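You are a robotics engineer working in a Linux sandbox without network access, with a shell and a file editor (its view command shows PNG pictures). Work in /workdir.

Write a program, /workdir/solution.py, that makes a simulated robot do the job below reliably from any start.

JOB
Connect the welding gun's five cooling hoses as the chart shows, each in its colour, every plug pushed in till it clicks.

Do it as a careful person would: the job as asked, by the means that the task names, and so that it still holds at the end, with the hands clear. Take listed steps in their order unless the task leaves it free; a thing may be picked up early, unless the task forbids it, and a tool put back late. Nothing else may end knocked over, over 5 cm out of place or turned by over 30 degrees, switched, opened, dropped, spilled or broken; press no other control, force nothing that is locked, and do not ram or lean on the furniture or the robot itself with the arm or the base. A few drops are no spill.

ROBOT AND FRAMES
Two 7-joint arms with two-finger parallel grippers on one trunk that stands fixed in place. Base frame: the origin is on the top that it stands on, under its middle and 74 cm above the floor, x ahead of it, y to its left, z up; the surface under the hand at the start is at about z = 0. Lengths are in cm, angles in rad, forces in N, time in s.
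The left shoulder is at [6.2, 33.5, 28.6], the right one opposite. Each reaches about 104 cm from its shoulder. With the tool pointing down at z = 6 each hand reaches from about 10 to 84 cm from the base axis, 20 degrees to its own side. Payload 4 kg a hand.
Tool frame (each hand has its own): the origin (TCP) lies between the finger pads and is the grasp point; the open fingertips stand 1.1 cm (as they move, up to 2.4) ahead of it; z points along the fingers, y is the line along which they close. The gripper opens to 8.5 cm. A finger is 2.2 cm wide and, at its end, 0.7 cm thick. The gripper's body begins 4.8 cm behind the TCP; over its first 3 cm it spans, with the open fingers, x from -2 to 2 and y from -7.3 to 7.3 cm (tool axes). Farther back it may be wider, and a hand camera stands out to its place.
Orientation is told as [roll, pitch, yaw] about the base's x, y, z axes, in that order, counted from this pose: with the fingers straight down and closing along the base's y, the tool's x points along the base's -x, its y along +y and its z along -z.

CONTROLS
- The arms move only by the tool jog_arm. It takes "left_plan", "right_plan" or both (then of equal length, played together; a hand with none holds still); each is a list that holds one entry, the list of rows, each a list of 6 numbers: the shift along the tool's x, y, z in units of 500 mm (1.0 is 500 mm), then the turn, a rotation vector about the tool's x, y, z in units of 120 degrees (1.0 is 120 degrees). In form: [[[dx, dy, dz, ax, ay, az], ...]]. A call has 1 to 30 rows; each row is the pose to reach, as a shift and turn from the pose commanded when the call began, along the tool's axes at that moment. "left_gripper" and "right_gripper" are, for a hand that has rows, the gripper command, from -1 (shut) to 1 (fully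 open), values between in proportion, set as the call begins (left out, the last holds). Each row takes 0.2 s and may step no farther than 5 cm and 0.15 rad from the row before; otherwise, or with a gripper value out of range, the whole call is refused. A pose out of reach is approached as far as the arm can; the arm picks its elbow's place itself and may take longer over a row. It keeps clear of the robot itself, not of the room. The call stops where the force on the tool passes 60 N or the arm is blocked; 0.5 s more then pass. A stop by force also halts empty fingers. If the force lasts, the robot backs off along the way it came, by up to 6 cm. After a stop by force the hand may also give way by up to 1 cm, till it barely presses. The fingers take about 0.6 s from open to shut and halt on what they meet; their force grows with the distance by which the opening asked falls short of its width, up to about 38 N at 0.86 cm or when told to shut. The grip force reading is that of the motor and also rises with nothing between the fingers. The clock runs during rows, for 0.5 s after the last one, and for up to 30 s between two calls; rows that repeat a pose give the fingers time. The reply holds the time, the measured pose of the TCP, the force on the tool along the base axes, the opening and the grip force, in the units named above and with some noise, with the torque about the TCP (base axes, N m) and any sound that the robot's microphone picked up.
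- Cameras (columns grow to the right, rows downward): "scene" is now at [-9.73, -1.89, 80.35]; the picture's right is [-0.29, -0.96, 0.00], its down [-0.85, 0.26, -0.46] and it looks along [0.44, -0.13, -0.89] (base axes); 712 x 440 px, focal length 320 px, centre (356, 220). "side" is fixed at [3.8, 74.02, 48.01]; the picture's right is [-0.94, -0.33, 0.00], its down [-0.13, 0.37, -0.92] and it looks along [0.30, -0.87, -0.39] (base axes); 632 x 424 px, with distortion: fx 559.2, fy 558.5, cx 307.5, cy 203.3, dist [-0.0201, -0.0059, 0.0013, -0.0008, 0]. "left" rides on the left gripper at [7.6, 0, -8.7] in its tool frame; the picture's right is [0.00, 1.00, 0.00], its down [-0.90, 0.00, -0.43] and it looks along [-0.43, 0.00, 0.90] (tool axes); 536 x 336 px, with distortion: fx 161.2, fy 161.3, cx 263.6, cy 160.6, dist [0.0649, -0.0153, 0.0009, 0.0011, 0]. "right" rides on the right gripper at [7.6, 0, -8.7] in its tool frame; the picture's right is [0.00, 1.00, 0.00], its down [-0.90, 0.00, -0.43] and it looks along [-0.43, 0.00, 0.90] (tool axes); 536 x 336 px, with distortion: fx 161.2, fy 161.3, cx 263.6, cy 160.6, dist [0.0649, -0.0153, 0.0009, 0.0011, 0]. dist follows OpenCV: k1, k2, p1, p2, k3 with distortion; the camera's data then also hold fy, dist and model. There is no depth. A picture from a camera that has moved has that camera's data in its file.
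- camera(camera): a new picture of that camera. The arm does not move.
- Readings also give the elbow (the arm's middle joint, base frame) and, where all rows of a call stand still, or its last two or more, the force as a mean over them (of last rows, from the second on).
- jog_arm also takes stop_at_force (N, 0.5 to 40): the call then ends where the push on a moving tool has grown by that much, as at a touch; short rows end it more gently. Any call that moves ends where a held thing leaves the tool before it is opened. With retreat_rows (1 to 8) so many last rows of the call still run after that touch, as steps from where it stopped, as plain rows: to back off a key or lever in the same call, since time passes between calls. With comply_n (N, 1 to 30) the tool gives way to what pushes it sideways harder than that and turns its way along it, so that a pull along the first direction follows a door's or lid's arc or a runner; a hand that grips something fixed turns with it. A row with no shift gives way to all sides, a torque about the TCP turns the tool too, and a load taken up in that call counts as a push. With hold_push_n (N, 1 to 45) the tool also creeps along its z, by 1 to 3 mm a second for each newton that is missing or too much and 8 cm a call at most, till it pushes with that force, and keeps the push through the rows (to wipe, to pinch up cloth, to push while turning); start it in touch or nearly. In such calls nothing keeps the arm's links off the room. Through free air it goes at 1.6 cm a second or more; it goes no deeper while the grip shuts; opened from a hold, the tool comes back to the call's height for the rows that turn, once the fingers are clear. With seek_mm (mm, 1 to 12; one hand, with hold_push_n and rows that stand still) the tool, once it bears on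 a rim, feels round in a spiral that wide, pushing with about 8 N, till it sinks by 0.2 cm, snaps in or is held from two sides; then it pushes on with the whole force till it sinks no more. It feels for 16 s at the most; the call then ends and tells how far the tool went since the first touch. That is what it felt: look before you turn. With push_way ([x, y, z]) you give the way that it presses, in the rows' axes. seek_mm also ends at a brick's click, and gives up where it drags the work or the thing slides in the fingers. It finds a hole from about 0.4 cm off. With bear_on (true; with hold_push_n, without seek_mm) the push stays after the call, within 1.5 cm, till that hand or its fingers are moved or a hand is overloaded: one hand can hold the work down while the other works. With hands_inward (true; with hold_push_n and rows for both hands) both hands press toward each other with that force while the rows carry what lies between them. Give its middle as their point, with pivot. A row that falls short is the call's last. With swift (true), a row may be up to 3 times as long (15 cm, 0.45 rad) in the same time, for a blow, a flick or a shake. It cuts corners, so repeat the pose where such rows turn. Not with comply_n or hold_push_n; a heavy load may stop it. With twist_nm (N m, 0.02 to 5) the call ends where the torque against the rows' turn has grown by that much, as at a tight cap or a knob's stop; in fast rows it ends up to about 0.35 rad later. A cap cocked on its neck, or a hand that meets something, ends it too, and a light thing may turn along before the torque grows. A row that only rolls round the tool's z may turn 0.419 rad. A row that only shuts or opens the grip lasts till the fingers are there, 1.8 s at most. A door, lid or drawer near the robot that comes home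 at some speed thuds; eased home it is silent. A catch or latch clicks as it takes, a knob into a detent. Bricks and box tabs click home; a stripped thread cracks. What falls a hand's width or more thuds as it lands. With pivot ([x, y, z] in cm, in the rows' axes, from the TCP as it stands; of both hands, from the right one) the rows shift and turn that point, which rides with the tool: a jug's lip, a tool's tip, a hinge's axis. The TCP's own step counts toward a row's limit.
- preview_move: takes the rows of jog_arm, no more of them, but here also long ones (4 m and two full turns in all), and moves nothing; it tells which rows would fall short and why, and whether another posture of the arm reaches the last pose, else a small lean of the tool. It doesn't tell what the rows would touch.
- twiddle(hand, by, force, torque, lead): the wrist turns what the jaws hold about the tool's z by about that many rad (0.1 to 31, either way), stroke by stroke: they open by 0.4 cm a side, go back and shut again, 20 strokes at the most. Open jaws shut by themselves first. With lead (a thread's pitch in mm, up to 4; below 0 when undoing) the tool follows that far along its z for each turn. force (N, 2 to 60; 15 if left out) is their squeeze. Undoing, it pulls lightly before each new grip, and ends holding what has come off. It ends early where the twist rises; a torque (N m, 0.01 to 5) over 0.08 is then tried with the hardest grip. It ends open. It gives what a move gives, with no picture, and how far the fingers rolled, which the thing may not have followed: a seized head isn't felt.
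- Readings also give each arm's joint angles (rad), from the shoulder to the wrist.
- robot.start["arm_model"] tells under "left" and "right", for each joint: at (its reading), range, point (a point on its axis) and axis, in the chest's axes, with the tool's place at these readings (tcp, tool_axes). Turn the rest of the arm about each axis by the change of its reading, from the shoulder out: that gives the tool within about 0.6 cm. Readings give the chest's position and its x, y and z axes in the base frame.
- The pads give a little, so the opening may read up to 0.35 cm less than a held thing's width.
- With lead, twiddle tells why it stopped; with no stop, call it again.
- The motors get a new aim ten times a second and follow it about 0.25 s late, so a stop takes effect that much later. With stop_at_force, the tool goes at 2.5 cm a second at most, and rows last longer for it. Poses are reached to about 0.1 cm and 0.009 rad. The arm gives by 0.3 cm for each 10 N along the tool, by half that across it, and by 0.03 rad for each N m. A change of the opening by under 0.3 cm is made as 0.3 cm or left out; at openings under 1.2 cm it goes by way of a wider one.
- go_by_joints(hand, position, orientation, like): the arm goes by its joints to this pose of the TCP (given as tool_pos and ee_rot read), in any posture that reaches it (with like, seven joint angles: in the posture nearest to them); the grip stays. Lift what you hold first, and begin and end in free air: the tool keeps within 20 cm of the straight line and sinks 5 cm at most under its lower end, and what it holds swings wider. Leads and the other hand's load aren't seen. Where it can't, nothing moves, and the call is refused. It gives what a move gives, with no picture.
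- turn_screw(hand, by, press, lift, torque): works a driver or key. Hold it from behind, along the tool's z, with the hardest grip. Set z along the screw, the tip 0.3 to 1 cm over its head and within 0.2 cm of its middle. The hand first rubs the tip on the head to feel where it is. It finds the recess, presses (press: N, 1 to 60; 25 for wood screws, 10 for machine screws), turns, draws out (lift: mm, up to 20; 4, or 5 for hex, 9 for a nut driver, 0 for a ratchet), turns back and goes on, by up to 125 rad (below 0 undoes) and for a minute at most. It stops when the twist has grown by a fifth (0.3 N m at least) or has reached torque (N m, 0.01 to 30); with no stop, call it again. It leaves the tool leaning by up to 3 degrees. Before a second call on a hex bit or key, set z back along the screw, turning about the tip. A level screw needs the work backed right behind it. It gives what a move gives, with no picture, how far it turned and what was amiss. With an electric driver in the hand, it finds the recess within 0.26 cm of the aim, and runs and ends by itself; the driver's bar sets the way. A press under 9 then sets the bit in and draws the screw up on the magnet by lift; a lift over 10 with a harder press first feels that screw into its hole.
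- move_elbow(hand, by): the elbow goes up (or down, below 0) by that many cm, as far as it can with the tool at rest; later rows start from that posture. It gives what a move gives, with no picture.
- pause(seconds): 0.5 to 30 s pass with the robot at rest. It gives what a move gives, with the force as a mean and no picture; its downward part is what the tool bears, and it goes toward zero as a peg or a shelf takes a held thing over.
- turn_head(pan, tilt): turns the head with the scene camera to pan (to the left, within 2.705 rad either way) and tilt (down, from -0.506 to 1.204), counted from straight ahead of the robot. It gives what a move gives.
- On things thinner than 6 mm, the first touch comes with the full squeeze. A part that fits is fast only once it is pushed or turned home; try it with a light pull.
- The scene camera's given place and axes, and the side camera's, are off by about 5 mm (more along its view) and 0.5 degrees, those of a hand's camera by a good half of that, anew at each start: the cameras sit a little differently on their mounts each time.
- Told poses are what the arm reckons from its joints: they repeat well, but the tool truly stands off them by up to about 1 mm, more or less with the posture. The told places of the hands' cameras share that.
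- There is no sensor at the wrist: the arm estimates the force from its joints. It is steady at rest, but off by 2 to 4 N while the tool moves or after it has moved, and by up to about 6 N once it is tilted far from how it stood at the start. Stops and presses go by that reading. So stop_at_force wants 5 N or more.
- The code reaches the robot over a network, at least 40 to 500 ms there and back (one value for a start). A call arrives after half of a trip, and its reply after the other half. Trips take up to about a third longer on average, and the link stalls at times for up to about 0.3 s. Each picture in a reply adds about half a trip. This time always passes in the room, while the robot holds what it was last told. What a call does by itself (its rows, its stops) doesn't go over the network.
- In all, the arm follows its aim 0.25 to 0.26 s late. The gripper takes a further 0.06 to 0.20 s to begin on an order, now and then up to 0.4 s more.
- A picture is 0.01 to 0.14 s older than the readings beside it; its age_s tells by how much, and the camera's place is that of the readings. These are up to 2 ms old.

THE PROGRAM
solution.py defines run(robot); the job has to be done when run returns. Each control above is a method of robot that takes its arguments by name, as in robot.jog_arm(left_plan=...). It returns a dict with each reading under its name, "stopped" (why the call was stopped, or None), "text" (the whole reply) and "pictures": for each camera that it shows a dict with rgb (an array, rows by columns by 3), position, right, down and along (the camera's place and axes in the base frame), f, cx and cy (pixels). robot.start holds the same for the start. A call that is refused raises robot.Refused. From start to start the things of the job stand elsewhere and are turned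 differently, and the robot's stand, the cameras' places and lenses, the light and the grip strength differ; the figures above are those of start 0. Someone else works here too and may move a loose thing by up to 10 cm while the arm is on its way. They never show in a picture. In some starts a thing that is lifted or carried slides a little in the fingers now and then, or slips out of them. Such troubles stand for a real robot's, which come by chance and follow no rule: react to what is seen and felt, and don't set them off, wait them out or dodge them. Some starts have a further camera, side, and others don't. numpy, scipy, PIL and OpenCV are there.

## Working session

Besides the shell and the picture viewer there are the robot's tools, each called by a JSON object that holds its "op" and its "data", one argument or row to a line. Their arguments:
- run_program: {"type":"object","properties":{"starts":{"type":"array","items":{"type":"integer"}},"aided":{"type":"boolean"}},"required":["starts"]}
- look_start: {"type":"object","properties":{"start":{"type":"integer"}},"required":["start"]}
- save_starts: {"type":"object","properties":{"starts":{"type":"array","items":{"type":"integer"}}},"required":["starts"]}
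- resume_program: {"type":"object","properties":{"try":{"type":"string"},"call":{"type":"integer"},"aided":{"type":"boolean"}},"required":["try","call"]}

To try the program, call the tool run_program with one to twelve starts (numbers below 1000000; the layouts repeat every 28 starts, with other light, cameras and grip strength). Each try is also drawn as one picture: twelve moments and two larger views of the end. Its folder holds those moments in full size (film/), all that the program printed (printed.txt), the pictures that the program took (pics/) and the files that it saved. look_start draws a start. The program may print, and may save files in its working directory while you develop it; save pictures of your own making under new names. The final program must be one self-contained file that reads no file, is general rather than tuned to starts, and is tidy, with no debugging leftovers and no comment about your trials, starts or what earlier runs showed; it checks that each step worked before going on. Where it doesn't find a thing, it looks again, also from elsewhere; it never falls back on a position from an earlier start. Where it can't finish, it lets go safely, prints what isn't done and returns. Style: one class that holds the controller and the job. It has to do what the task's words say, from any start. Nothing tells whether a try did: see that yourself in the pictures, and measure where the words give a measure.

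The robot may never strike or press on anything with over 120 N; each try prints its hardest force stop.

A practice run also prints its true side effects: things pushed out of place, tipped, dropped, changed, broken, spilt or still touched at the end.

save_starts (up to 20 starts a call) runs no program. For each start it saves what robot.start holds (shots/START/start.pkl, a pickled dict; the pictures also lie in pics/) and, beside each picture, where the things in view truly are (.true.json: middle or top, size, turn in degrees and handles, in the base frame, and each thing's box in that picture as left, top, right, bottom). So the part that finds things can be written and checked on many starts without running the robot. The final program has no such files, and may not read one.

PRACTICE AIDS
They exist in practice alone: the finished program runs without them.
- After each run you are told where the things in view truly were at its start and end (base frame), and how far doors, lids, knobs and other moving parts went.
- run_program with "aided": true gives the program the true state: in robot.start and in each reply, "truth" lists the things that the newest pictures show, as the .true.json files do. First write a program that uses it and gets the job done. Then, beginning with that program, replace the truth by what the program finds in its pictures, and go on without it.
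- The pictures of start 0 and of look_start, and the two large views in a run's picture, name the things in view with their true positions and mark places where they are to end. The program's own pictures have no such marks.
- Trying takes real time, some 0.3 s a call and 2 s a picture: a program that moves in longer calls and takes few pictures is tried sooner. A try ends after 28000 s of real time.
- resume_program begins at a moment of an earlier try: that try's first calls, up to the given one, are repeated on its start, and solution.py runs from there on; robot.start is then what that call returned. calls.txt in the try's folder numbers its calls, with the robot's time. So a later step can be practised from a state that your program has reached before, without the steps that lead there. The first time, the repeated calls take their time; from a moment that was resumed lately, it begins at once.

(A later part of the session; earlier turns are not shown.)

```bash
cd /workdir; cat src/20_camera.py src/30_gun.py
```

```text
    # ----------------------------------------------------------------- cameras

    def look(self, camera):
        """A new picture, with its camera's place corrected as far as that is known."""
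        picture = self.robot.camera(camera=camera)["pictures"][camera]
        view = SimpleNamespace(
            camera=camera, rgb=np.asarray(picture["rgb"], np.float32),
            told_origin=np.array(picture["position"], float),
            told_axes=np.array([picture[key] for key in ("right", "down", "along")], float).T,
            focal=np.array([picture["f"], picture.get("fy", picture["f"])]),
            centre=np.array([picture["cx"], picture["cy"]]),
            dist=np.array(picture.get("dist", np.zeros(5)), float))
        view.free = np.ones(view.rgb.shape[:2], np.float32)
        self.place(view, np.zeros(6))
        if camera in HANDS:
            view.tcp, view.tool = self.pose(camera)
            self.hide_fingers(view, self.gap(camera) / 2)
            self.place(view, self.mount[camera])
            self.hide_hand(view, OTHER[camera])
        return view

    @staticmethod
    def place(view, error):
        view.axes = view.told_axes @ Rotation.from_rotvec(error[:3]).as_matrix()
        view.origin = view.told_origin + view.told_axes @ error[3:]

    def hide_fingers(self, view, half_gap):
        side = np.array([(1.2, half_gap + 1.3, 3.1), (1.7, half_gap + 1.7, -0.2),
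                         (1.7, half_gap + 3.6, -1.3), (1.9, 7.6, -5.8)])
        outline = np.vstack([side[::-1] * [1, -1, 1], side])
        corners = self.project(view, view.tcp + outline @ view.tool.T)
        cv2.fillPoly(view.free, [np.vstack([corners, [[9000, 9000], [-9000, 9000]]]).astype(np.int32)], 0)

    def hide_hand(self, view, hand):
        """Leaves out what the other hand covers in a picture."""
        tcp, axes = self.pose(hand)
        half = self.gap(hand) / 2
        parts = [((-5, -5, -36), (5, 5, -8.5)), ((-6.5, -5.5, -18), (10.5, 5.5, -8))]
        for side in (1, -1):
            parts += [((-1.25, side * half, -1.5), (1.25, side * (half + 0.85), FINGERTIP + 0.15)),
                      ((-1.5, 0, -3.5), (1.5, side * (half + 3.0), -1.6)),
                      ((-2.2, 0, -8.5), (2.2, side * 7.3, -3.5))]
        for low, high in parts:
            self.blank(view, view.free, tcp + self.corners(low, high) @ axes.T)

    @staticmethod
    def corners(low, high):
        return np.array(list(itertools.product(*zip(low, high))), float)

    def blank(self, view, image, corners):
        """Zeroes the outline of a convex thing."""
        corners = corners[(corners - view.origin) @ view.axes[:, 2] > 1]
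        if len(corners) > 2:
            pixels = np.int32(np.clip(self.project(view, corners), -2000, 2000) * 8)
            cv2.fillConvexPoly(image, cv2.convexHull(pixels), 0, shift=3)

    @staticmethod
    def project(view, points):
        """Pixels of points; what the lens cannot see falls far outside the picture."""
        local = (points - view.origin) @ view.axes
        depth = np.maximum(local[..., 2], 1e-3)
        x, y = np.clip(local[..., 0] / depth, -50, 50), np.clip(local[..., 1] / depth, -50, 50)
        k1, k2, p1, p2, k3 = view.dist
        square = np.minimum(x * x + y * y, 4.5)
        scale = 1 + square * (k1 + square * (k2 + square * k3))
        bent = np.stack([x * scale + 2 * p1 * x * y + p2 * (square + 2 * x * x),
                         y * scale + 2 * p2 * x * y + p1 * (square + 2 * y * y)], -1)
        return bent * view.focal + view.centre

    @staticmethod
    def sample(image, pixels):
        """The values of an image at any array of pixels, zero outside it."""
        flat = pixels.reshape(-1, 2).astype(np.float32)
        count = len(flat)
        padded = np.zeros((count // 1024 + 1, 1024, 2), np.float32)
        padded.reshape(-1, 2)[:count] = flat
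        values = cv2.remap(image, padded, None, cv2.INTER_LINEAR)
        return values.reshape(-1, *image.shape[2:])[:count].reshape(pixels.shape[:-1] + image.shape[2:])

    def chroma(self, view):
        """Log ratios of red and of blue to green, with the grey table as zero."""
        light = np.log(view.rgb + 6)
        ratios = light[..., [0, 2]] - light[..., [1]]
        if view.camera not in self.grey:
            table = np.stack(np.meshgrid(np.arange(8.0, 40), np.arange(-55.0, 15), 0.0), -1).reshape(-1, 3)
            pixels = self.project(view, table)
            seen = self.sample(view.free, pixels) > 0.99
            if seen.sum() < 300:
                return ratios
            self.grey[view.camera] = np.median(self.sample(ratios, pixels[seen]), axis=0)
        return ratios - self.grey[view.camera]

    @staticmethod
    def likeness(ratios, hue, full):
        """From 0 to 1: how much each pixel has this hue; that share of its strength counts in full."""
        along, across = ratios @ np.float32(hue), ratios @ np.float32([-hue[1], hue[0]])
        strength = np.clip(along / np.float32(full * np.dot(hue, hue)), 0, 1)
        return strength * np.exp(-(np.arctan2(across, along) / 0.4) ** 4)

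    def hues_at(self, view, points):
        """How red, blue and yellow the points look, and whether they are in sight at all."""
        if not hasattr(view, "hues"):
            ratios = cv2.GaussianBlur(self.chroma(view), (0, 0), 0.5)
            layers = [self.likeness(ratios, hue, 0.9) * view.free for hue in HUES.values()]
            self.blank(view, layers[COLOURS.index("yellow")], self.from_gun(self.corners(*GUN_BLOCKS[0][:2])))
            view.hues = np.dstack(layers + [view.free])
        return self.sample(view.hues, self.project(view, points))
    # --------------------------------------------------------------------- gun

    def from_gun(self, points, gun=None):
        """Points of the gun's frame in the base frame; gun is its x, y and yaw."""
        x, y, yaw = np.moveaxis(self.gun if gun is None else gun, -1, 0)
        u, v, z = np.moveaxis(np.asarray(points, float), -1, 0)
        cos, sin = np.cos(yaw), np.sin(yaw)
        return np.stack(np.broadcast_arrays(x + cos * u - sin * v, y + sin * u + cos * v, z), -1)

    def to_gun(self, points):
        return (points - [*self.gun[:2], 0]) @ Rotation.from_rotvec([0, 0, self.gun[2]]).as_matrix()

    def at_port(self, name, short):
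        """Where the middle of a plug is on the axis of a port, that much short of its seat."""
        return self.from_gun(np.stack(np.broadcast_arrays(-SLEEVE_HALF - short, *PORTS[name]), -1))

    def match_blocks(self, views, near, span):
        """The pose at which the gun's brass, green and copper blocks fit the pictures, and how well."""
        maps = []
        for view in views:
            ratios = cv2.GaussianBlur(self.chroma(view), (0, 0), 0.7)
            for low, high, colour in GUN_BLOCKS:
                like = self.likeness(ratios, colour, 0.6) * view.free
                edges = ((low[0] + 0.3, high[2]), (high[0] - 0.3, high[2]), (low[0], low[2] + 0.4))
                points = [(u, v, z) for v in np.linspace(low[1] + 0.3, high[1] - 0.3, 6) for u, z in edges]
                maps.append((view, like, np.array(points)))
        best = np.array(near, float)
        for reach, step in ((span, (1.5, 1.5, 0.05)), ((2, 2, 0.06), (0.25, 0.25, 0.01))):
            steps = [np.arange(-a, a + b / 2, b) for a, b in zip(reach, step)]
            poses = best + np.stack(np.meshgrid(*steps), -1).reshape(-1, 1, 3)
            score = np.mean([self.sample(like, self.project(view, self.from_gun(points, poses))).mean(1)
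                             for view, like, points in maps], axis=0)
            best = poses[score.argmax(), 0]
        return best, score.max()

    def find_gun(self):
        for head in (None, (-0.25, 0.95), (0.35, 0.95), (-0.8, 0.95)):
            if head:
                self.travel({hand: np.array([30, 55 * SIDE[hand], 30, 0, 0, 0]) for hand in HANDS})
                self.now = self.robot.turn_head(pan=head[0], tilt=head[1])
            gun, score = self.match_blocks([self.look("scene")], (50, 10, 0), (24, 42, 0.3))
            if score > 0.5:
                self.gun = gun
                return
        raise Trouble("the welding gun was not found")

    def find_labels(self, view, slack):
        """Pixels of the white port labels that lie within slack of where they are expected."""
        cell = 0.07
        v, z = np.meshgrid(np.arange(8, -52, -cell), np.arange(18, -1, -cell))
        pixels = self.project(view, self.from_gun(np.stack([np.full_like(v, LABEL_FROM_PORT[0]), v, z], -1)))
        white = self.sample(np.ascontiguousarray(view.rgb[..., 2]), pixels)
        seen = cv2.erode(self.sample(view.free, pixels), np.ones((37, 41))) > 0.99
        across, up = np.abs(np.meshgrid(np.arange(-19, 20) * cell, np.arange(-17, 18) * cell))
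        plate = cv2.GaussianBlur(np.float32((across < 1.04) & (up < 0.9)), (0, 0), 2)
        round_letter = np.float32((across > 0.58) | (up > 0.74))
        match = cv2.matchTemplate(white, plate, cv2.TM_CCOEFF_NORMED, mask=round_letter)
        match = np.pad(np.nan_to_num(match, nan=0, posinf=0, neginf=0), ((17, 17), (19, 19))) * seen
        cells = {name: np.int32([(18 - height - LABEL_FROM_PORT[2]) / cell, (8 - side) / cell])
                 for name, (side, height) in PORTS.items()}

        def window(image, middle, half):
            return image[middle[0] - half:middle[0] + half + 1, middle[1] - half:middle[1] + half + 1]

        half = int(slack / cell)
        loose = cv2.GaussianBlur(cv2.dilate(np.clip(match, 0, 1) ** 4, np.ones((7, 7))), (0, 0), 3)
        total = sum(window(loose, middle, half) for middle in cells.values())
        shift = np.array(np.unravel_index(total.argmax(), total.shape)) - half
        found = {}
        for name, middle in cells.items():
            near = window(match, middle + shift, 8)
            peak = middle + shift - 8 + np.unravel_index(near.argmax(), near.shape)
            top = window(match, peak, 1)
            if top.min() > 0.7 and top[1, 1] == top.max():
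                lines = (top[1], top[:, 1])
                fine = [(a - c) / (2 * (a - 2 * b + c) - 1e-9) for a, b, c in lines]
                found[name] = self.sample(pixels.astype(np.float32), peak[::-1] + np.array(fine))
        return found

    def fit_gun(self, views):
        """Finds the gun's pose and how each camera sits on its hand, from the labels."""
        def misfit(state):
            parts = [state[3:] / np.tile([0.006] * 3 + [0.3] * 3, 2), (state[:3] - self.gun) / [5, 5, 0.2]]
            for view in views:
                self.place(view, state[3:].reshape(2, 6)[HANDS.index(view.camera)])
                for name, pixel in view.labels.items():
                    label = self.from_gun(np.add([0.0, *PORTS[name]], LABEL_FROM_PORT), state[:3])
                    parts.append((self.project(view, label) - pixel) / 0.3)
            return np.concatenate(parts)

        for slack in (2.0, 0.5):
            for view in views:
                view.labels = self.find_labels(view, slack)
            fit = least_squares(misfit, np.r_[self.gun, self.mount["left"], self.mount["right"]], loss="soft_l1")
            errors = np.abs(misfit(fit.x)[15:])
            self.gun, self.mount = fit.x[:3], dict(zip(HANDS, fit.x[3:].reshape(2, 6)))
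        counts = [sum(len(view.labels) for view in views if view.camera == hand) for hand in HANDS]
        return min(counts) >= 8 and np.median(errors) < 1.5

    def measure_gun(self):
        """Shows the labels to both hand cameras from several sides."""
        views = []
        for back in (16, 21, 12):
            for outlooks in (((back, 2, 25, 1.6, 0.0), (back, -45, 25, -1.6, 0.0)),
                             ((back, -22, 25, -1.6, 0.0), (back, -52, 27, -0.9, 0.25)),
                             ((back, 8, 27, 0.9, 0.25), (back, -20, 25, 1.6, 0.0))):
                views += self.look_from(outlooks)
            self.gun = self.match_blocks(views, self.gun, (4.5, 3, 0.05))[0]
            if self.fit_gun(views):
                return
        raise Trouble("the gun's ports could not be measured")

    def look_from(self, outlooks):
        """A picture by each hand, from (distance before the gun, side, height, yaw, lean)."""
        goals = {}
        for hand, (back, side, height, yaw, lean) in zip(HANDS, outlooks):
            camera = self.from_gun([-min(back, self.gun[0] - 20), side, height])
            goals[hand] = self.looking_from(camera, [self.gun[2] + yaw, lean, 0.0])
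        ways = {hand: self.eased(hand, [goal]) for hand, goal in goals.items()}
        if not self.glide(ways, gap=READY_GAP):
            for hand in HANDS:
                if not self.glide({hand: self.eased(hand, [goals[hand]])}):
                    self.unwind(hand)
        return [self.look(hand) for hand in HANDS]
```

```bash
cd /workdir; cat src/40_hoses.py
```

```text
    # --------------------------------------------------------- hoses and plugs

    def support(self, views, points, unseen=0.0):
        """From 0 to 1 for each colour: how well the pictures agree on a hose at each point."""
        total, seen = 0, 0
        for view in views:
            hues = self.hues_at(view, points)
            covered = np.minimum(hues[..., :3].sum(-1, keepdims=True), 1)
            total, seen = total + 0.45 * hues[..., :3] + 0.55 * covered, seen + hues[..., 3:]
        return (total + unseen * np.maximum(2 - seen, 0)) / np.maximum(seen, 2)

    def cloud(self, views, points, least):
        """Those of the points that lie in a hose, and its colour's number at each."""
        misses = np.zeros(len(points))
        for view in views:
            hues = self.hues_at(view, points)
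            misses += np.maximum(hues[:, 3] - 2 * hues[:, :3].sum(1), 0)
            points, misses = points[misses < 2.3], misses[misses < 2.3]
        support = self.support(views, points)
        solid = (support.max(1) > least) & (self.gun_distance(points) > 0.7)
        return points[solid], support[solid].argmax(1)

    def bench_grid(self, step, heights):
        grid = np.stack(np.meshgrid(np.arange(-self.gun[0] - 4, 8, step), np.arange(-74, 17, step), heights), -1)
        return self.from_gun(grid.reshape(-1, 3)).astype(np.float32)

    def plug_misfit(self, view, colour, at, axis, along, across):
        """How the picture differs from plugs at these poses, at spots along and across each one."""
        ray = at - view.origin
        distance = np.linalg.norm(ray, axis=-1, keepdims=True)
        cos = (ray * axis).sum(-1, keepdims=True) / distance
        sin = np.sqrt(np.maximum(1 - cos ** 2, 0.01))
        side = np.cross(ray, axis) / (distance * sin)
        blur = 0.5 * distance / view.focal[0]
        cover = {}
        for part, (low, high, radius) in PLUG_PARTS.items():
            bulge = np.sqrt(np.maximum(radius ** 2 - across ** 2, 0)) * np.abs(cos) / sin
            inside = np.minimum(along - low, high - along) + bulge
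            cover[part] = expit((radius - np.abs(across)) / blur) * expit(inside * sin / blur)
        nipple, sleeve, ferrule, hose = cover.values()
        own = np.where(cos < 0, (sleeve + (1 - sleeve) * (1 - ferrule) * hose) * (1 - nipple),
                       hose + (1 - hose) * (1 - ferrule) * sleeve)
        brass = np.where(cos < 0, nipple, nipple * (1 - sleeve))
        spots = at[..., None, :] + along[:, None] * axis[..., None, :] + across[:, None] * side[..., None, :]
        hues = self.hues_at(view, spots)
        seen, mine, yellow = hues[..., 3], hues[..., COLOURS.index(colour)], hues[..., COLOURS.index("yellow")]
        if colour == "yellow":
            shown, wanted = np.stack([mine, 0 * mine]), np.stack([np.minimum(own + 0.85 * brass, 1), 0 * mine])
        else:
            shown, wanted = np.stack([mine, yellow * (along > 0)]), np.stack([own, 0.85 * brass])
        foreign = np.clip(hues[..., :3].sum(-1) - shown.sum(0), 0, 1)
        weight = seen * sin * (1 - 0.8 * foreign)
        return (shown - wanted * seen) * weight, wanted * weight

    def plug_score(self, views, colour, at, axis, step=0.3, front=3.9):
        """From 1 down: how well the pictures show plugs at these poses, as far forward as front."""
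        along, across = np.meshgrid(np.arange(-3.5, front, 1.3 * step), np.arange(-1.2, 1.21, step))
        wrong, mass = 0, 0
        for view in views:
            misfit, wanted = self.plug_misfit(view, colour, at, axis, along.ravel(), across.ravel())
            wrong += (np.where(misfit > 0, 0.6, 1) * misfit ** 2).sum((0, -1))
            mass += (wanted ** 2).sum((0, -1))
        return 1 - wrong / (mass + 1e-6) - np.exp(-mass * step ** 2 / 0.4)

    @staticmethod
    def plug(colour, at, axis, score=0.0):
        return SimpleNamespace(colour=colour, at=at, axis=axis, score=score, port=None, mate=None, course=None)

    def fit_plug(self, views, guess, step=0.3, firm=(0.3, 0.3, 0.3, 0.3, 2.0), frame=np.eye(3)):
        """The plug that fits best near a guess; firm holds its x, y, z, yaw and pitch in that frame."""
        along, across = np.meshgrid(np.arange(-2.9, 3.7, step), np.arange(-1.2, 1.21, step))
        pointing = guess.axis @ frame
        start = np.r_[guess.at @ frame, self.heading(pointing), np.arcsin(pointing[2])]

        def poses(states):
            return states[..., :3] @ frame.T, self.direction(states[..., 3], states[..., 4]) @ frame.T

        def misfit(states):
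            at, axis = poses(states)
            parts = [self.plug_misfit(view, guess.colour, at, axis, along.ravel(), across.ravel())[0]
                     for view in views]
            sunk = SLEEVE_RADIUS - at[:, 2:] + SLEEVE_HALF * np.abs(axis[:, 2:])
            return np.hstack([*np.concatenate(parts) * step / 0.3, (states - start) * firm, 4 * np.maximum(sunk, 0)])

        state, nudges = start.copy(), np.diag([0.08, 0.08, 0.08, 0.04, 0.04])
        for _ in range(14):
            errors = misfit(state + np.vstack([np.zeros(5), nudges, -nudges]))
            slopes = (errors[1:6] - errors[6:]) / 2
            change = np.linalg.solve(slopes @ slopes.T + 0.02 * np.eye(5), -slopes @ errors[0])
            state += np.clip(change, -4, 4) @ nudges
            if np.abs(change).max() < 0.05:
                break
        return self.plug(guess.colour, *poses(state), self.plug_score(views, guess.colour, *poses(state)))

    def plug_in_port(self, name):
        """The plug that the survey shows in a port, or None."""
        shorts = np.arange(-0.3, 1.7, 0.05)
        at, axis = np.broadcast_arrays(self.at_port(name, shorts), self.direction(self.gun[2], 0))
        scores = self.plug_score(self.views, PORT_COLOUR[name], at, axis, 0.2, front=0.2)
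        best = scores.argmax()
        if scores[best] < 0.5:
            return None
        plug = self.plug(PORT_COLOUR[name], at[best], axis[best], 1.0)
        plug.port, plug.short = name, shorts[best]
        return plug

    def loose_plugs(self, points, colour, most):
        """The plugs that the survey shows among a colour's points: thick places at which their shape fits."""
        number = COLOURS.index(colour)
        ring = self.direction(np.arange(8) * np.pi / 4, 0)
        inner, outer = (self.support(self.views, points[:, None] + radius * ring)[..., number]
                        for radius in (0.55, 1.5))
        thick = inner.mean(1) + np.minimum(inner, np.roll(inner, 4, 1)).min(1) - np.median(outer, 1)
        thick += self.support(self.views, points)[:, number] - 0.03 * points[:, 2]
        seeds = np.zeros((0, 3))
        for point in points[np.argsort(-thick)[:1500]]:
            if len(seeds) < 20 * (most + 1) and (np.abs(seeds - point).max(1) > 0.7).all():
                seeds = np.vstack([seeds, point])
        axes = self.direction(np.arange(20) * np.pi / 10, 0)
        scores = self.plug_score(self.views, colour, *np.broadcast_arrays(seeds[:, None], axes), 0.6)
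        guesses = [self.plug(colour, seed, axes[row.argmax()], row.max()) for seed, row in zip(seeds, scores)]
        fits = [self.fit_plug(self.views, guess) for guess in self.distinct(guesses, 1.0)[:3 * most + 3]]
        fits = [plug for plug in fits if plug.score > 0.55 and self.gun_distance(plug.at) > 0.6]
        return self.distinct(fits, 1.3, list(self.seated.values()))[:most + 2]

    @staticmethod
    def distinct(plugs, apart, known=()):
        """The best of each group of plugs that stand for the same one; low ones are likelier."""
        kept = list(known)
        for plug in sorted(plugs, key=lambda plug: 0.02 * plug.at[2] - plug.score):
            if all(np.linalg.norm((plug.at - other.at) * [1, 1, 0.5]) > apart for other in kept):
                kept.append(plug)
        return kept[len(known):]

    def courses(self, plug):
        """The likeliest courses of the hose from a plug to just short of its middle, and their costs."""
        number = COLOURS.index(plug.colour)
        count = int(HOSE_LENGTH[plug.colour] / 3)
        step = HOSE_LENGTH[plug.colour] / (2 * count + 1)
        turns = np.array(list(itertools.product((0, -0.14, 0.14, -0.3, 0.3, -0.55, 0.55),
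                                                (0, -0.2, 0.2, -0.45, 0.45))))
        paths = (plug.at + FERRULE_END * plug.axis)[None, None]
        heading = np.array([[self.heading(-plug.axis), -np.arcsin(plug.axis[2])]])
        cost = np.zeros(1)
        for _ in range(count):
            heading = (heading[:, None] + turns).reshape(-1, 2)
            parent = np.repeat(np.arange(len(paths)), len(turns))
            stride = step * self.direction(*heading.T)
            ends = paths[parent, -1] + stride
            shown = self.support(self.views, np.stack([ends, ends - stride / 2]), unseen=0.5)[..., number]
            cost = (cost[:, None] + BEND_COST * (turns ** 2).sum(1)).ravel() + 2 * ((1 - shown) ** 2).sum(0)
            cost += 8 * np.maximum(HOSE_RADIUS - ends[:, 2], 0) ** 2 + 0.01 * ends[:, 2]
            best = self.varied(cost, ends, heading[:, 0])
            paths, heading, cost = np.hstack([paths[parent[best]], ends[best, None]]), heading[best], cost[best]
        return SimpleNamespace(paths=paths, cost=cost, step=step)

    @staticmethod
    def varied(cost, ends, yaw):
        """The cheap courses to go on with, without too many that end at the same place."""
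        order = np.argsort(cost)
        fine = np.floor(np.column_stack([ends / 0.45, yaw / 0.35])) @ [1e9, 1e6, 1e3, 1]
        order = order[np.sort(np.unique(fine[order], return_index=True)[1])]
        coarse = np.floor(ends[order, :2] / 2.0) @ [1e3, 1]
        grouped = np.argsort(coarse, kind="stable")
        rank = np.arange(len(order)) - np.searchsorted(coarse[grouped], coarse[grouped])
        return order[grouped][np.argsort(cost[order[grouped]] + 1.2 * rank)[:300]]

    def join(self, one, other):
        """The cost of the best hose made of the half courses from two plugs, and those two halves."""
        gap = other.paths[None, :, -1] - one.paths[:, None, -1]
        span = np.linalg.norm(gap, axis=-1) + 1e-6
        out, back = (self.unit(half.paths[:, -1] - half.paths[:, -2]) for half in (one, other))
        bends = 2 * (2 - (gap * (out[:, None] - back)).sum(-1) / span)
        cost = one.cost[:, None] + other.cost + BEND_COST * bends + ((span - one.step) / 0.5) ** 2
        first, second = np.unravel_index(cost.argmin(), cost.shape)
        middle = (one.paths[first, -1] + other.paths[second, -1]) / 2
        return cost.min(), (np.vstack([one.paths[first], middle]), np.vstack([other.paths[second], middle]))

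    def pair_up(self, ends, count):
        """Makes that many hoses of one colour's plugs and gives back the plugs that are real."""
        halves = [self.courses(plug) for plug in ends]
        complete = [{left, right} for _, left, right in CHART]
        trust = 40 if sum(bool(plug.port) for plug in ends) > 2 else 8
        gains, routes = {}, {}
        for pair in itertools.combinations(range(len(ends)), 2):
            cost, routes[pair] = self.join(*(halves[end] for end in pair))
            gains[pair] = 50 - cost + sum(10 if ends[end].port else 30 * (ends[end].score - 1) for end in pair)
            gains[pair] += trust * ({ends[end].port for end in pair} in complete)
        choices = [pairs for size in range(count + 1) for pairs in itertools.combinations(gains, size)
                   if len(set(sum(pairs, ()))) == 2 * size]
        for plug, half in zip(ends, halves):
            plug.course = half.paths[half.cost.argmin()]
        for pair in max(choices, key=lambda pairs: sum(gains[pair] for pair in pairs)):
            one, other = (ends[end] for end in pair)
            one.mate, other.mate = other, one
            one.course, other.course = routes[pair]
        kept = [plug for plug in ends if plug.mate or plug.port]
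        lone = [plug for plug in ends if not (plug.mate or plug.port) and plug.score > 0.8]
        return (kept + lone)[:2 * count]

    def outline(self, plug):
        """A plug and its half of the hose as balls: x, y, z, radius."""
        along = np.array([2.6, 1.9, 1.0, 0.5, 0.0, -0.5, -1.0, -1.8])
        radii = np.where(np.abs(along) < SLEEVE_HALF, SLEEVE_RADIUS, HOSE_RADIUS)
        marks = np.arange(len(plug.course))
        hose = [np.interp(np.arange(0, marks[-1], 0.34), marks, values) for values in plug.course.T]
        return np.vstack([np.column_stack([plug.at + along[:, None] * plug.axis, radii]),
                          np.column_stack([*hose, np.full_like(hose[0], HOSE_RADIUS)])])

    def read_survey(self):
        """Finds the plugs, the hoses and all that is in the fingers' way in the survey's pictures."""
        self.seated = {name: plug for name in PORTS if (plug := self.plug_in_port(name))}
        self.clicked &= {name for name, plug in self.seated.items() if plug.short < 0.35}
        points, colours = self.cloud(self.views, self.bench_grid(0.4, np.arange(0.8, 11.5, 0.4)), 0.6)
        self.plugs = []
        for number, colour in enumerate(COLOURS):
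            count = list(PORT_COLOUR.values()).count(colour)
            ends = [plug for plug in self.seated.values() if plug.colour == colour]
            if len(ends) < count and (colours == number).any():
                ends += self.loose_plugs(points[colours == number], colour, count - len(ends))
            self.plugs += self.pair_up(ends, count // 2)
        lying = self.cloud(self.views, self.bench_grid(0.25, HOSE_RADIUS), 0.8)[0]
        for balls in map(self.outline, self.plugs):
            lying = lying[(cdist(lying[:, :2], balls[:, :2]) - balls[:, 3]).min(1) > 0.35]
        self.untraced = np.column_stack([lying, np.full(len(lying), 0.2)])

    def survey(self, again):
        """Looks the bench over; again adds pictures from other places to those of the last survey."""
        self.views = self.views[-8:] if again else []
        for outlooks in SURVEY:
            change = self.chance.uniform((-4, -6, -7, -0.2, -0.1), (4, 6, -2, 0.2, 0.1)) * again
            self.views += self.look_from(outlooks + change)
        for hand in HANDS:
            self.raise_elbow(hand)
        self.read_survey()
```

```bash
cd /workdir; cat src/50_plan.py
```

```text
    # ---------------------------------------------------------------- planning

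    def hand_balls(self, stances):
        """The hand at these stances as balls: their centres and their radii."""
        half = READY_GAP / 2
        side = [(x, half + 0.45, z, 0.45) for x in (-0.7, 0.7) for z in (2.0, 1.2, 0.2, -0.9)]
        side += [(0, half + 1.5, -2.6, 1.5), (0, 1.5, -6.5, 2.0), (6.0, 3.5, -16.0, 2.0)]
        side += [(x, y, z, 1.1) for x in (-0.8, 0.8) for y, z in ((half / 2 + 4.0, -4.6), (half / 4 + 5.5, -7.0))]
        middle = [(0, 0, -12.5, 4.1), (0, 0, -18, 4.7), (0, 0, -25, 4.7), (0, 0, -WRIST, 5.0),
                  (8, 0, -10, 2.3), (-4.7, 0, -10.2, 2.0)]
        balls = np.array(side + [(x, -y, z, r) for x, y, z, r in side] + middle)
        tcp, axes = self.pose_of(np.atleast_2d(stances))
        return tcp[:, None] + np.einsum("sij,bj->sbi", axes, balls[:, :3]), balls[:, 3]

    @staticmethod
    def box_distance(points, *boxes):
        """The distance of points from the nearest of some boxes, below zero inside."""
        distance = np.inf
        for low, high, *_ in boxes:
            outside = np.maximum(np.subtract(low, points), points - high)
            inside = np.minimum(outside.max(-1), 0)
            distance = np.minimum(distance, np.linalg.norm(np.maximum(outside, 0), axis=-1) + inside)
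        return distance

    def gun_distance(self, points):
        return self.box_distance(self.to_gun(points), *GUN_BLOCKS, *GUN_FITTINGS)

    def room_distance(self, points):
        bench = self.box_distance(self.to_gun(points), *GUN_BLOCKS, *GUN_FITTINGS, *BENCH)
        return np.minimum(bench, self.box_distance(points, *STAND))

    def clearance(self, stances, balls=np.zeros((0, 4))):
        """How far the hand at each stance stays from the room and from some balls."""
        centres, radii = self.hand_balls(stances)
        apart = cdist(centres.reshape(-1, 3), balls[:, :3]) - balls[:, 3]
        apart = apart.min(1, initial=np.inf).reshape(centres.shape[:2])
        return (np.minimum(self.room_distance(centres), apart) - radii).min(1)

    def pinches(self, hand, at, axis, lean, roll, deepest=0.6):
        """The stances that pinch round things at these places, as deep as the table lets them."""
        pitch, facing = np.arcsin(axis[..., 2]), self.heading(at - self.shoulder[hand])
        yaw = self.heading(axis) + np.arcsin(np.clip(np.tan(pitch) * np.tan(roll), -1, 1))
        turns = np.broadcast_arrays(facing + self.wrap(yaw - facing), lean + pitch, roll)
        stances = np.stack([*np.broadcast_arrays(*np.moveaxis(at, -1, 0), turns[0])[:3], *turns], -1).reshape(-1, 6)
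        lean, roll = stances[:, 4], stances[:, 5]
        corner = 1.1 * np.abs(np.sin(lean)) + (READY_GAP / 2 + 0.4) * np.abs(np.sin(roll))
        depth = (np.maximum(stances[:, 2], HOSE_RADIUS) - 0.1 - corner) / (np.cos(lean) * np.cos(roll))
        return self.backed(stances, -np.minimum(depth, deepest))

    def stance_cost(self, hand, stances):
        """How awkward it is to come down to each stance; infinite without the reach or the room for it."""
        raised = self.backed(stances, HOVER)
        reach = np.minimum(self.reach_margin(hand, stances), self.reach_margin(hand, raised))
        room = np.minimum(self.clearance(stances), self.clearance(raised))
        cost = 0.4 * np.maximum(5 - reach, 0) + 2 * np.maximum(1.2 - room, 0) + 8 * np.abs(stances[:, 5])
        cost += 0.06 * np.maximum(-SIDE[hand] * stances[:, 1], 0)
        cost += 12 * (cdist(stances[:, :2], self.bad_spots) < 1.3).sum(1)
        return np.where((reach > 0.5) & (room > 0.3), cost, np.inf)

    def foreign(self, plug):
        """All hoses and plugs as balls, except for this plug and its half of the hose."""
        balls = [self.untraced]
        for other in self.plugs:
            if other is not plug:
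                balls.append(self.outline(other))
        return np.vstack(balls)

    def clutter_cost(self, stances, balls):
        """How badly the open fingers would meet these balls on their way down to each stance."""
        tcp, axes = self.pose_of(stances)
        balls = balls[cdist(balls[:, :3], stances[:, :3]).min(1) < 13]
        local = (balls[:, :3] - tcp[:, None]) @ axes
        tips, knuckles = ((self.box_distance(local, box) - balls[:, 3]).min(1, initial=np.inf)
                          for box in (FINGER_PATH, KNUCKLE_PATH))
        return 4 * np.maximum(0.4 - tips, 0) + 40 * np.clip(-0.05 - tips, 0, 0.6) + np.clip(0.5 - knuckles, 0, 2)

    def grip_of(self, stance, plug):
        """How a plug sits in a hand at this stance: its middle in the tool frame and the hand's lean on it."""
        tcp, axes = self.pose_of(stance)
        middle, axis = (plug.at - tcp) @ axes, plug.axis @ axes
        return SimpleNamespace(middle=middle * [1, 0, 1], lean=np.arctan2(axis[2], axis[0]))

    def port_stance(self, name, grip, roll, short):
        """The stance that holds a plug on the axis of a port, that much short of its seat."""
        stance = np.array([0, 0, 0, self.gun[2], grip.lean, roll])
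        tcp, axes = self.pose_of(stance)
        stance[:3] = self.at_port(name, short) - tcp - axes @ grip.middle
        return stance

    def port_roll(self, hand, name, grip):
        """The best roll of the hand at a port and its cost, which is infinite if none will do."""
        rolls = np.linspace(-0.5, 0.5, 11)
        stances = np.array([self.port_stance(name, grip, roll, short) for short in (0, 4) for roll in rolls])
        stubs = [(*self.at_port(other, short), SLEEVE_RADIUS)
                 for other in self.seated if other != name for short in range(-1, 4)]
        room = self.clearance(stances, np.reshape(stubs, (-1, 4))).reshape(2, -1).min(0)
        reach = self.reach_margin(hand, stances).reshape(2, -1).min(0)
        cost = 4 * np.abs(rolls) + 0.4 * np.maximum(5 - reach, 0) + 3 * np.maximum(0.7 - room, 0)
        cost += 0.06 * max(-SIDE[hand] * stances[0, 1], 0) + 3 * self.bad_ports.count((hand, name))
        cost[(room < 0.1) | (reach < 0.5)] = np.inf
        return rolls[cost.argmin()], cost.min()

    def plan_connection(self, plug, name, hands=HANDS):
        """The cheapest way to take a plug by its sleeve and bring it to a port."""
        plans, balls = [], self.foreign(plug)
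        rolls = np.linspace(-0.24, 0.24, 7) if plug.at[2] < 2 else np.linspace(-0.5, 0.5, 11)
        for hand, lean, behind in itertools.product(hands, LEANS, (0.3, 0.05, 0.7)):
            stances = self.pinches(hand, plug.at - behind * plug.axis, plug.axis, lean, rolls)
            cost = self.stance_cost(hand, stances) + self.clutter_cost(stances, balls)
            cost += 4 * abs(lean - 0.25) + 4 * abs(behind - 0.3) + 40 * (plug.at[2] < 2) * rolls ** 2
            stance, total = stances[cost.argmin()], cost.min()
            if total < np.inf:
                total += self.port_roll(hand, name, self.grip_of(stance, plug))[1]
            plans.append(SimpleNamespace(hand=hand, stance=stance, plug=plug, port=name, cost=total, spot=None))
        return min(plans, key=lambda plan: plan.cost)

    def plan_spot(self, hand, stance, plug, name):
        """Where a hand that took an end of a hose at this stance should lay it down, and at what cost."""
        shifts = np.stack(np.meshgrid(*[np.arange(-14.0, 15, 2)] * 2, 0), -1).reshape(-1, 3)
        lever = (plug.at - plug.course[-1]) * [1, 1, 0]
        turn = 1.3 * self.wrap(self.heading(lever + shifts) - self.heading(lever))
        at = (plug.at + shifts) * [1, 1, 0] + [0, 0, SLEEVE_RADIUS]
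        axis = self.direction(self.heading(plug.axis) + turn, 0)
        lean = stance[4] - np.clip(np.arcsin(plug.axis[2]) * np.cos(stance[3] - self.heading(plug.axis)), -0.4, 0.4)
        spots = np.zeros((len(at), 6)) + [0, 0, 0, stance[3], lean, 0]
        spots[:, :3] = at + Rotation.from_rotvec(np.outer(turn, [0, 0, 1])).apply(stance[:3] - plug.at)
        spots[:, 2], spots[:, 3] = 0.4 + 1.1 * abs(np.sin(lean)), stance[3] + turn
        takes = []
        for taker, slant in itertools.product(HANDS, LEANS):
            grip = SimpleNamespace(middle=np.array([0.3, 0, 2.0]), lean=slant)
            takes.append(self.stance_cost(taker, self.pinches(taker, at, axis, slant, 0))
                         + self.port_roll(taker, name, grip)[1] + 4 * abs(slant - 0.25))
        cost = self.stance_cost(hand, spots) + np.minimum(np.min(takes, axis=0), 20)
        balls = self.foreign(plug)
        for points, room, weight in ((at, 3.6, 4), (at + 2.5 * axis, 1.5, 2), (spots, 2.2, 2)):
            apart = (cdist(points[:, :2], balls[:, :2]) - balls[:, 3]).min(1, initial=np.inf)
            cost += weight * np.maximum(room - apart, 0)
        stretch = np.linalg.norm(lever + shifts, axis=1) - np.linalg.norm(lever)
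        cost += 0.15 * np.linalg.norm(shifts, axis=1) + 0.3 * np.maximum(-stretch, 0) + 1.5 * np.abs(turn)
        cost += 0.05 * np.linalg.norm(at - self.at_port(name, 17), axis=1)
        cost += 5 * np.maximum(1.5 - self.room_distance(at + NIPPLE_TIP * axis), 0)
        if plug.mate and plug.mate.port:
            cost += 3 * np.maximum(self.strain(plug, at, axis) - max(self.strain(plug, plug.at, plug.axis), 0), 0)
        return spots[cost.argmin()], cost.min()

    def strain(self, plug, at, axis):
        """By how much a plug at such a pose would be too far from the port that holds its other end."""
        span = at + (FERRULE_END - 3) * axis - self.at_port(plug.mate.port, 3 - FERRULE_END)
        return np.linalg.norm(span, axis=-1) - (HOSE_LENGTH[plug.colour] - 9)

    def plan_shift(self, plug, name):
        """The cheapest way to pinch an awkward plug, or the hose behind it, and lay it in a better place."""
        course = plug.course[:1 if plug.port else -3]
        at = np.vstack([plug.at, (course[1:] + course[:-1]) / 2])
        axis = np.vstack([plug.axis, self.unit(course[:-1] - course[1:])]) * [1, 1, 0]
        leans, facing = np.linspace(-0.6, 0.6, 5)[:, None, None], np.array([1, -1])[:, None, None]
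        number = np.arange(len(leans) * 2 * len(at)) % len(at)
        plans, balls = [], self.foreign(plug)
        for hand in HANDS:
            stances = self.pinches(hand, at, facing * self.unit(axis), leans, 0, deepest=1.2)
            cost = self.stance_cost(hand, stances) + self.clutter_cost(stances, balls)
            cost += 0.45 * number + 3 * np.abs(stances[:, 4] - 0.05)
            best = cost.argmin()
            spot, total = self.plan_spot(hand, stances[best], plug, name)
            plans.append(SimpleNamespace(hand=hand, stance=stances[best], plug=plug, port=name, spot=spot,
                                         width=2 * (HOSE_RADIUS if number[best] else SLEEVE_RADIUS),
                                         cost=cost[best] + 0.4 * total))
        return min(plans, key=lambda plan: plan.cost)

    def wishes(self):
        """For one unfinished hose after another: its ends with the ports that they belong in."""
        for colour, *names in sorted(CHART, key=lambda row: not self.seated.keys() & row[1:]):
            there = [self.seated[name] for name in names if name in self.seated]
            twin = [row[2] for row in CHART if row[0] == colour and not self.seated.keys() & row[1:]]
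            loose = [plug for plug in self.plugs if plug.colour == colour and not plug.port]
            for plug in there:
                if plug.port not in self.clicked:
                    yield [(plug, plug.port)]
            if len(there) == 2 and twin and all(plug.mate and not plug.mate.port for plug in there):
                yield [(there[1], twin[0])]
            elif len(there) == 1 and there[0].mate:
                yield [(there[0].mate, names[there[0].port == names[0]])]
            elif not there:
                hoses = [(plug, plug.mate) for plug in loose
                         if plug.mate and not plug.mate.port and plug.at[1] > plug.mate.at[1]]
                for hose in sorted(hoses, key=lambda hose: -hose[0].course[:, 0].mean() - hose[1].course[:, 0].mean()):
                    yield list(zip(hose, names))
                for plug in loose:
                    if not plug.mate:
                        yield [(plug, names[int(plug.axis[1] < 0)])]

    def next_plan(self):
        for wishes in self.wishes():
            plans = [self.plan_connection(plug, name) for plug, name in wishes]
            for plan in plans:
                plan.cost -= 2 * (plan.port in "EH" and len(plans) > 1)
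            best = min(plans, key=lambda plan: plan.cost)
            if best.cost > 12:
                shift = min((self.plan_shift(plug, name) for plug, name in wishes), key=lambda plan: plan.cost)
                best = shift if shift.cost + 6 < best.cost else best
            if best.cost < np.inf:
                return best
        return None

    def watching(self, hand, at, slope):
        """The best stance for the other hand to look down at a held plug from the side, or None."""
        other = OTHER[hand]
        side = SIDE[other]
        ahead, away, rise, lean, roll = np.reshape(np.meshgrid(
            (-5, 0, 5), (14, 17, 20, 24), (9, 12, 15, 18), (-0.3, 0, 0.3, 0.6), (0.1, 0.35, 0.6)), (5, -1))
        offset = np.column_stack([ahead, side * away, rise])
        stances = self.looking_from(at + offset, np.column_stack([0 * lean + self.gun[2], lean, -side * roll]))
        forward, across, down = np.einsum("si,sij->js", -offset, self.pose_of(stances)[1])
        depth = 0.9 * down - 0.43 * forward
        row, column = (-0.9 * forward - 0.43 * down) / depth, np.abs(across) / depth
        centres, radii = self.hand_balls(self.stance(hand))
        room = self.clearance(stances, np.column_stack([centres[0], radii]))
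        reach = self.reach_margin(other, stances)
        cost = 0.25 * np.linalg.norm(offset, axis=1) + 0.15 * np.abs(ahead) + 2 * np.abs(lean - 0.2)
        cost += 8 * np.abs(np.arctan2(rise, away) - side * self.stance(hand)[5] - slope)
        cost += 0.4 * np.maximum(4 - reach, 0) + np.maximum(4 - room, 0) + np.maximum(11.5 - stances[:, 2], 0)
        cost[(depth < 5) | (row < -0.7) | (row > 0.25) | (column > 1.15) | (room < 2) | (reach < 0.5)] = np.inf
        return stances[cost.argmin()] if cost.min() < np.inf else None
```

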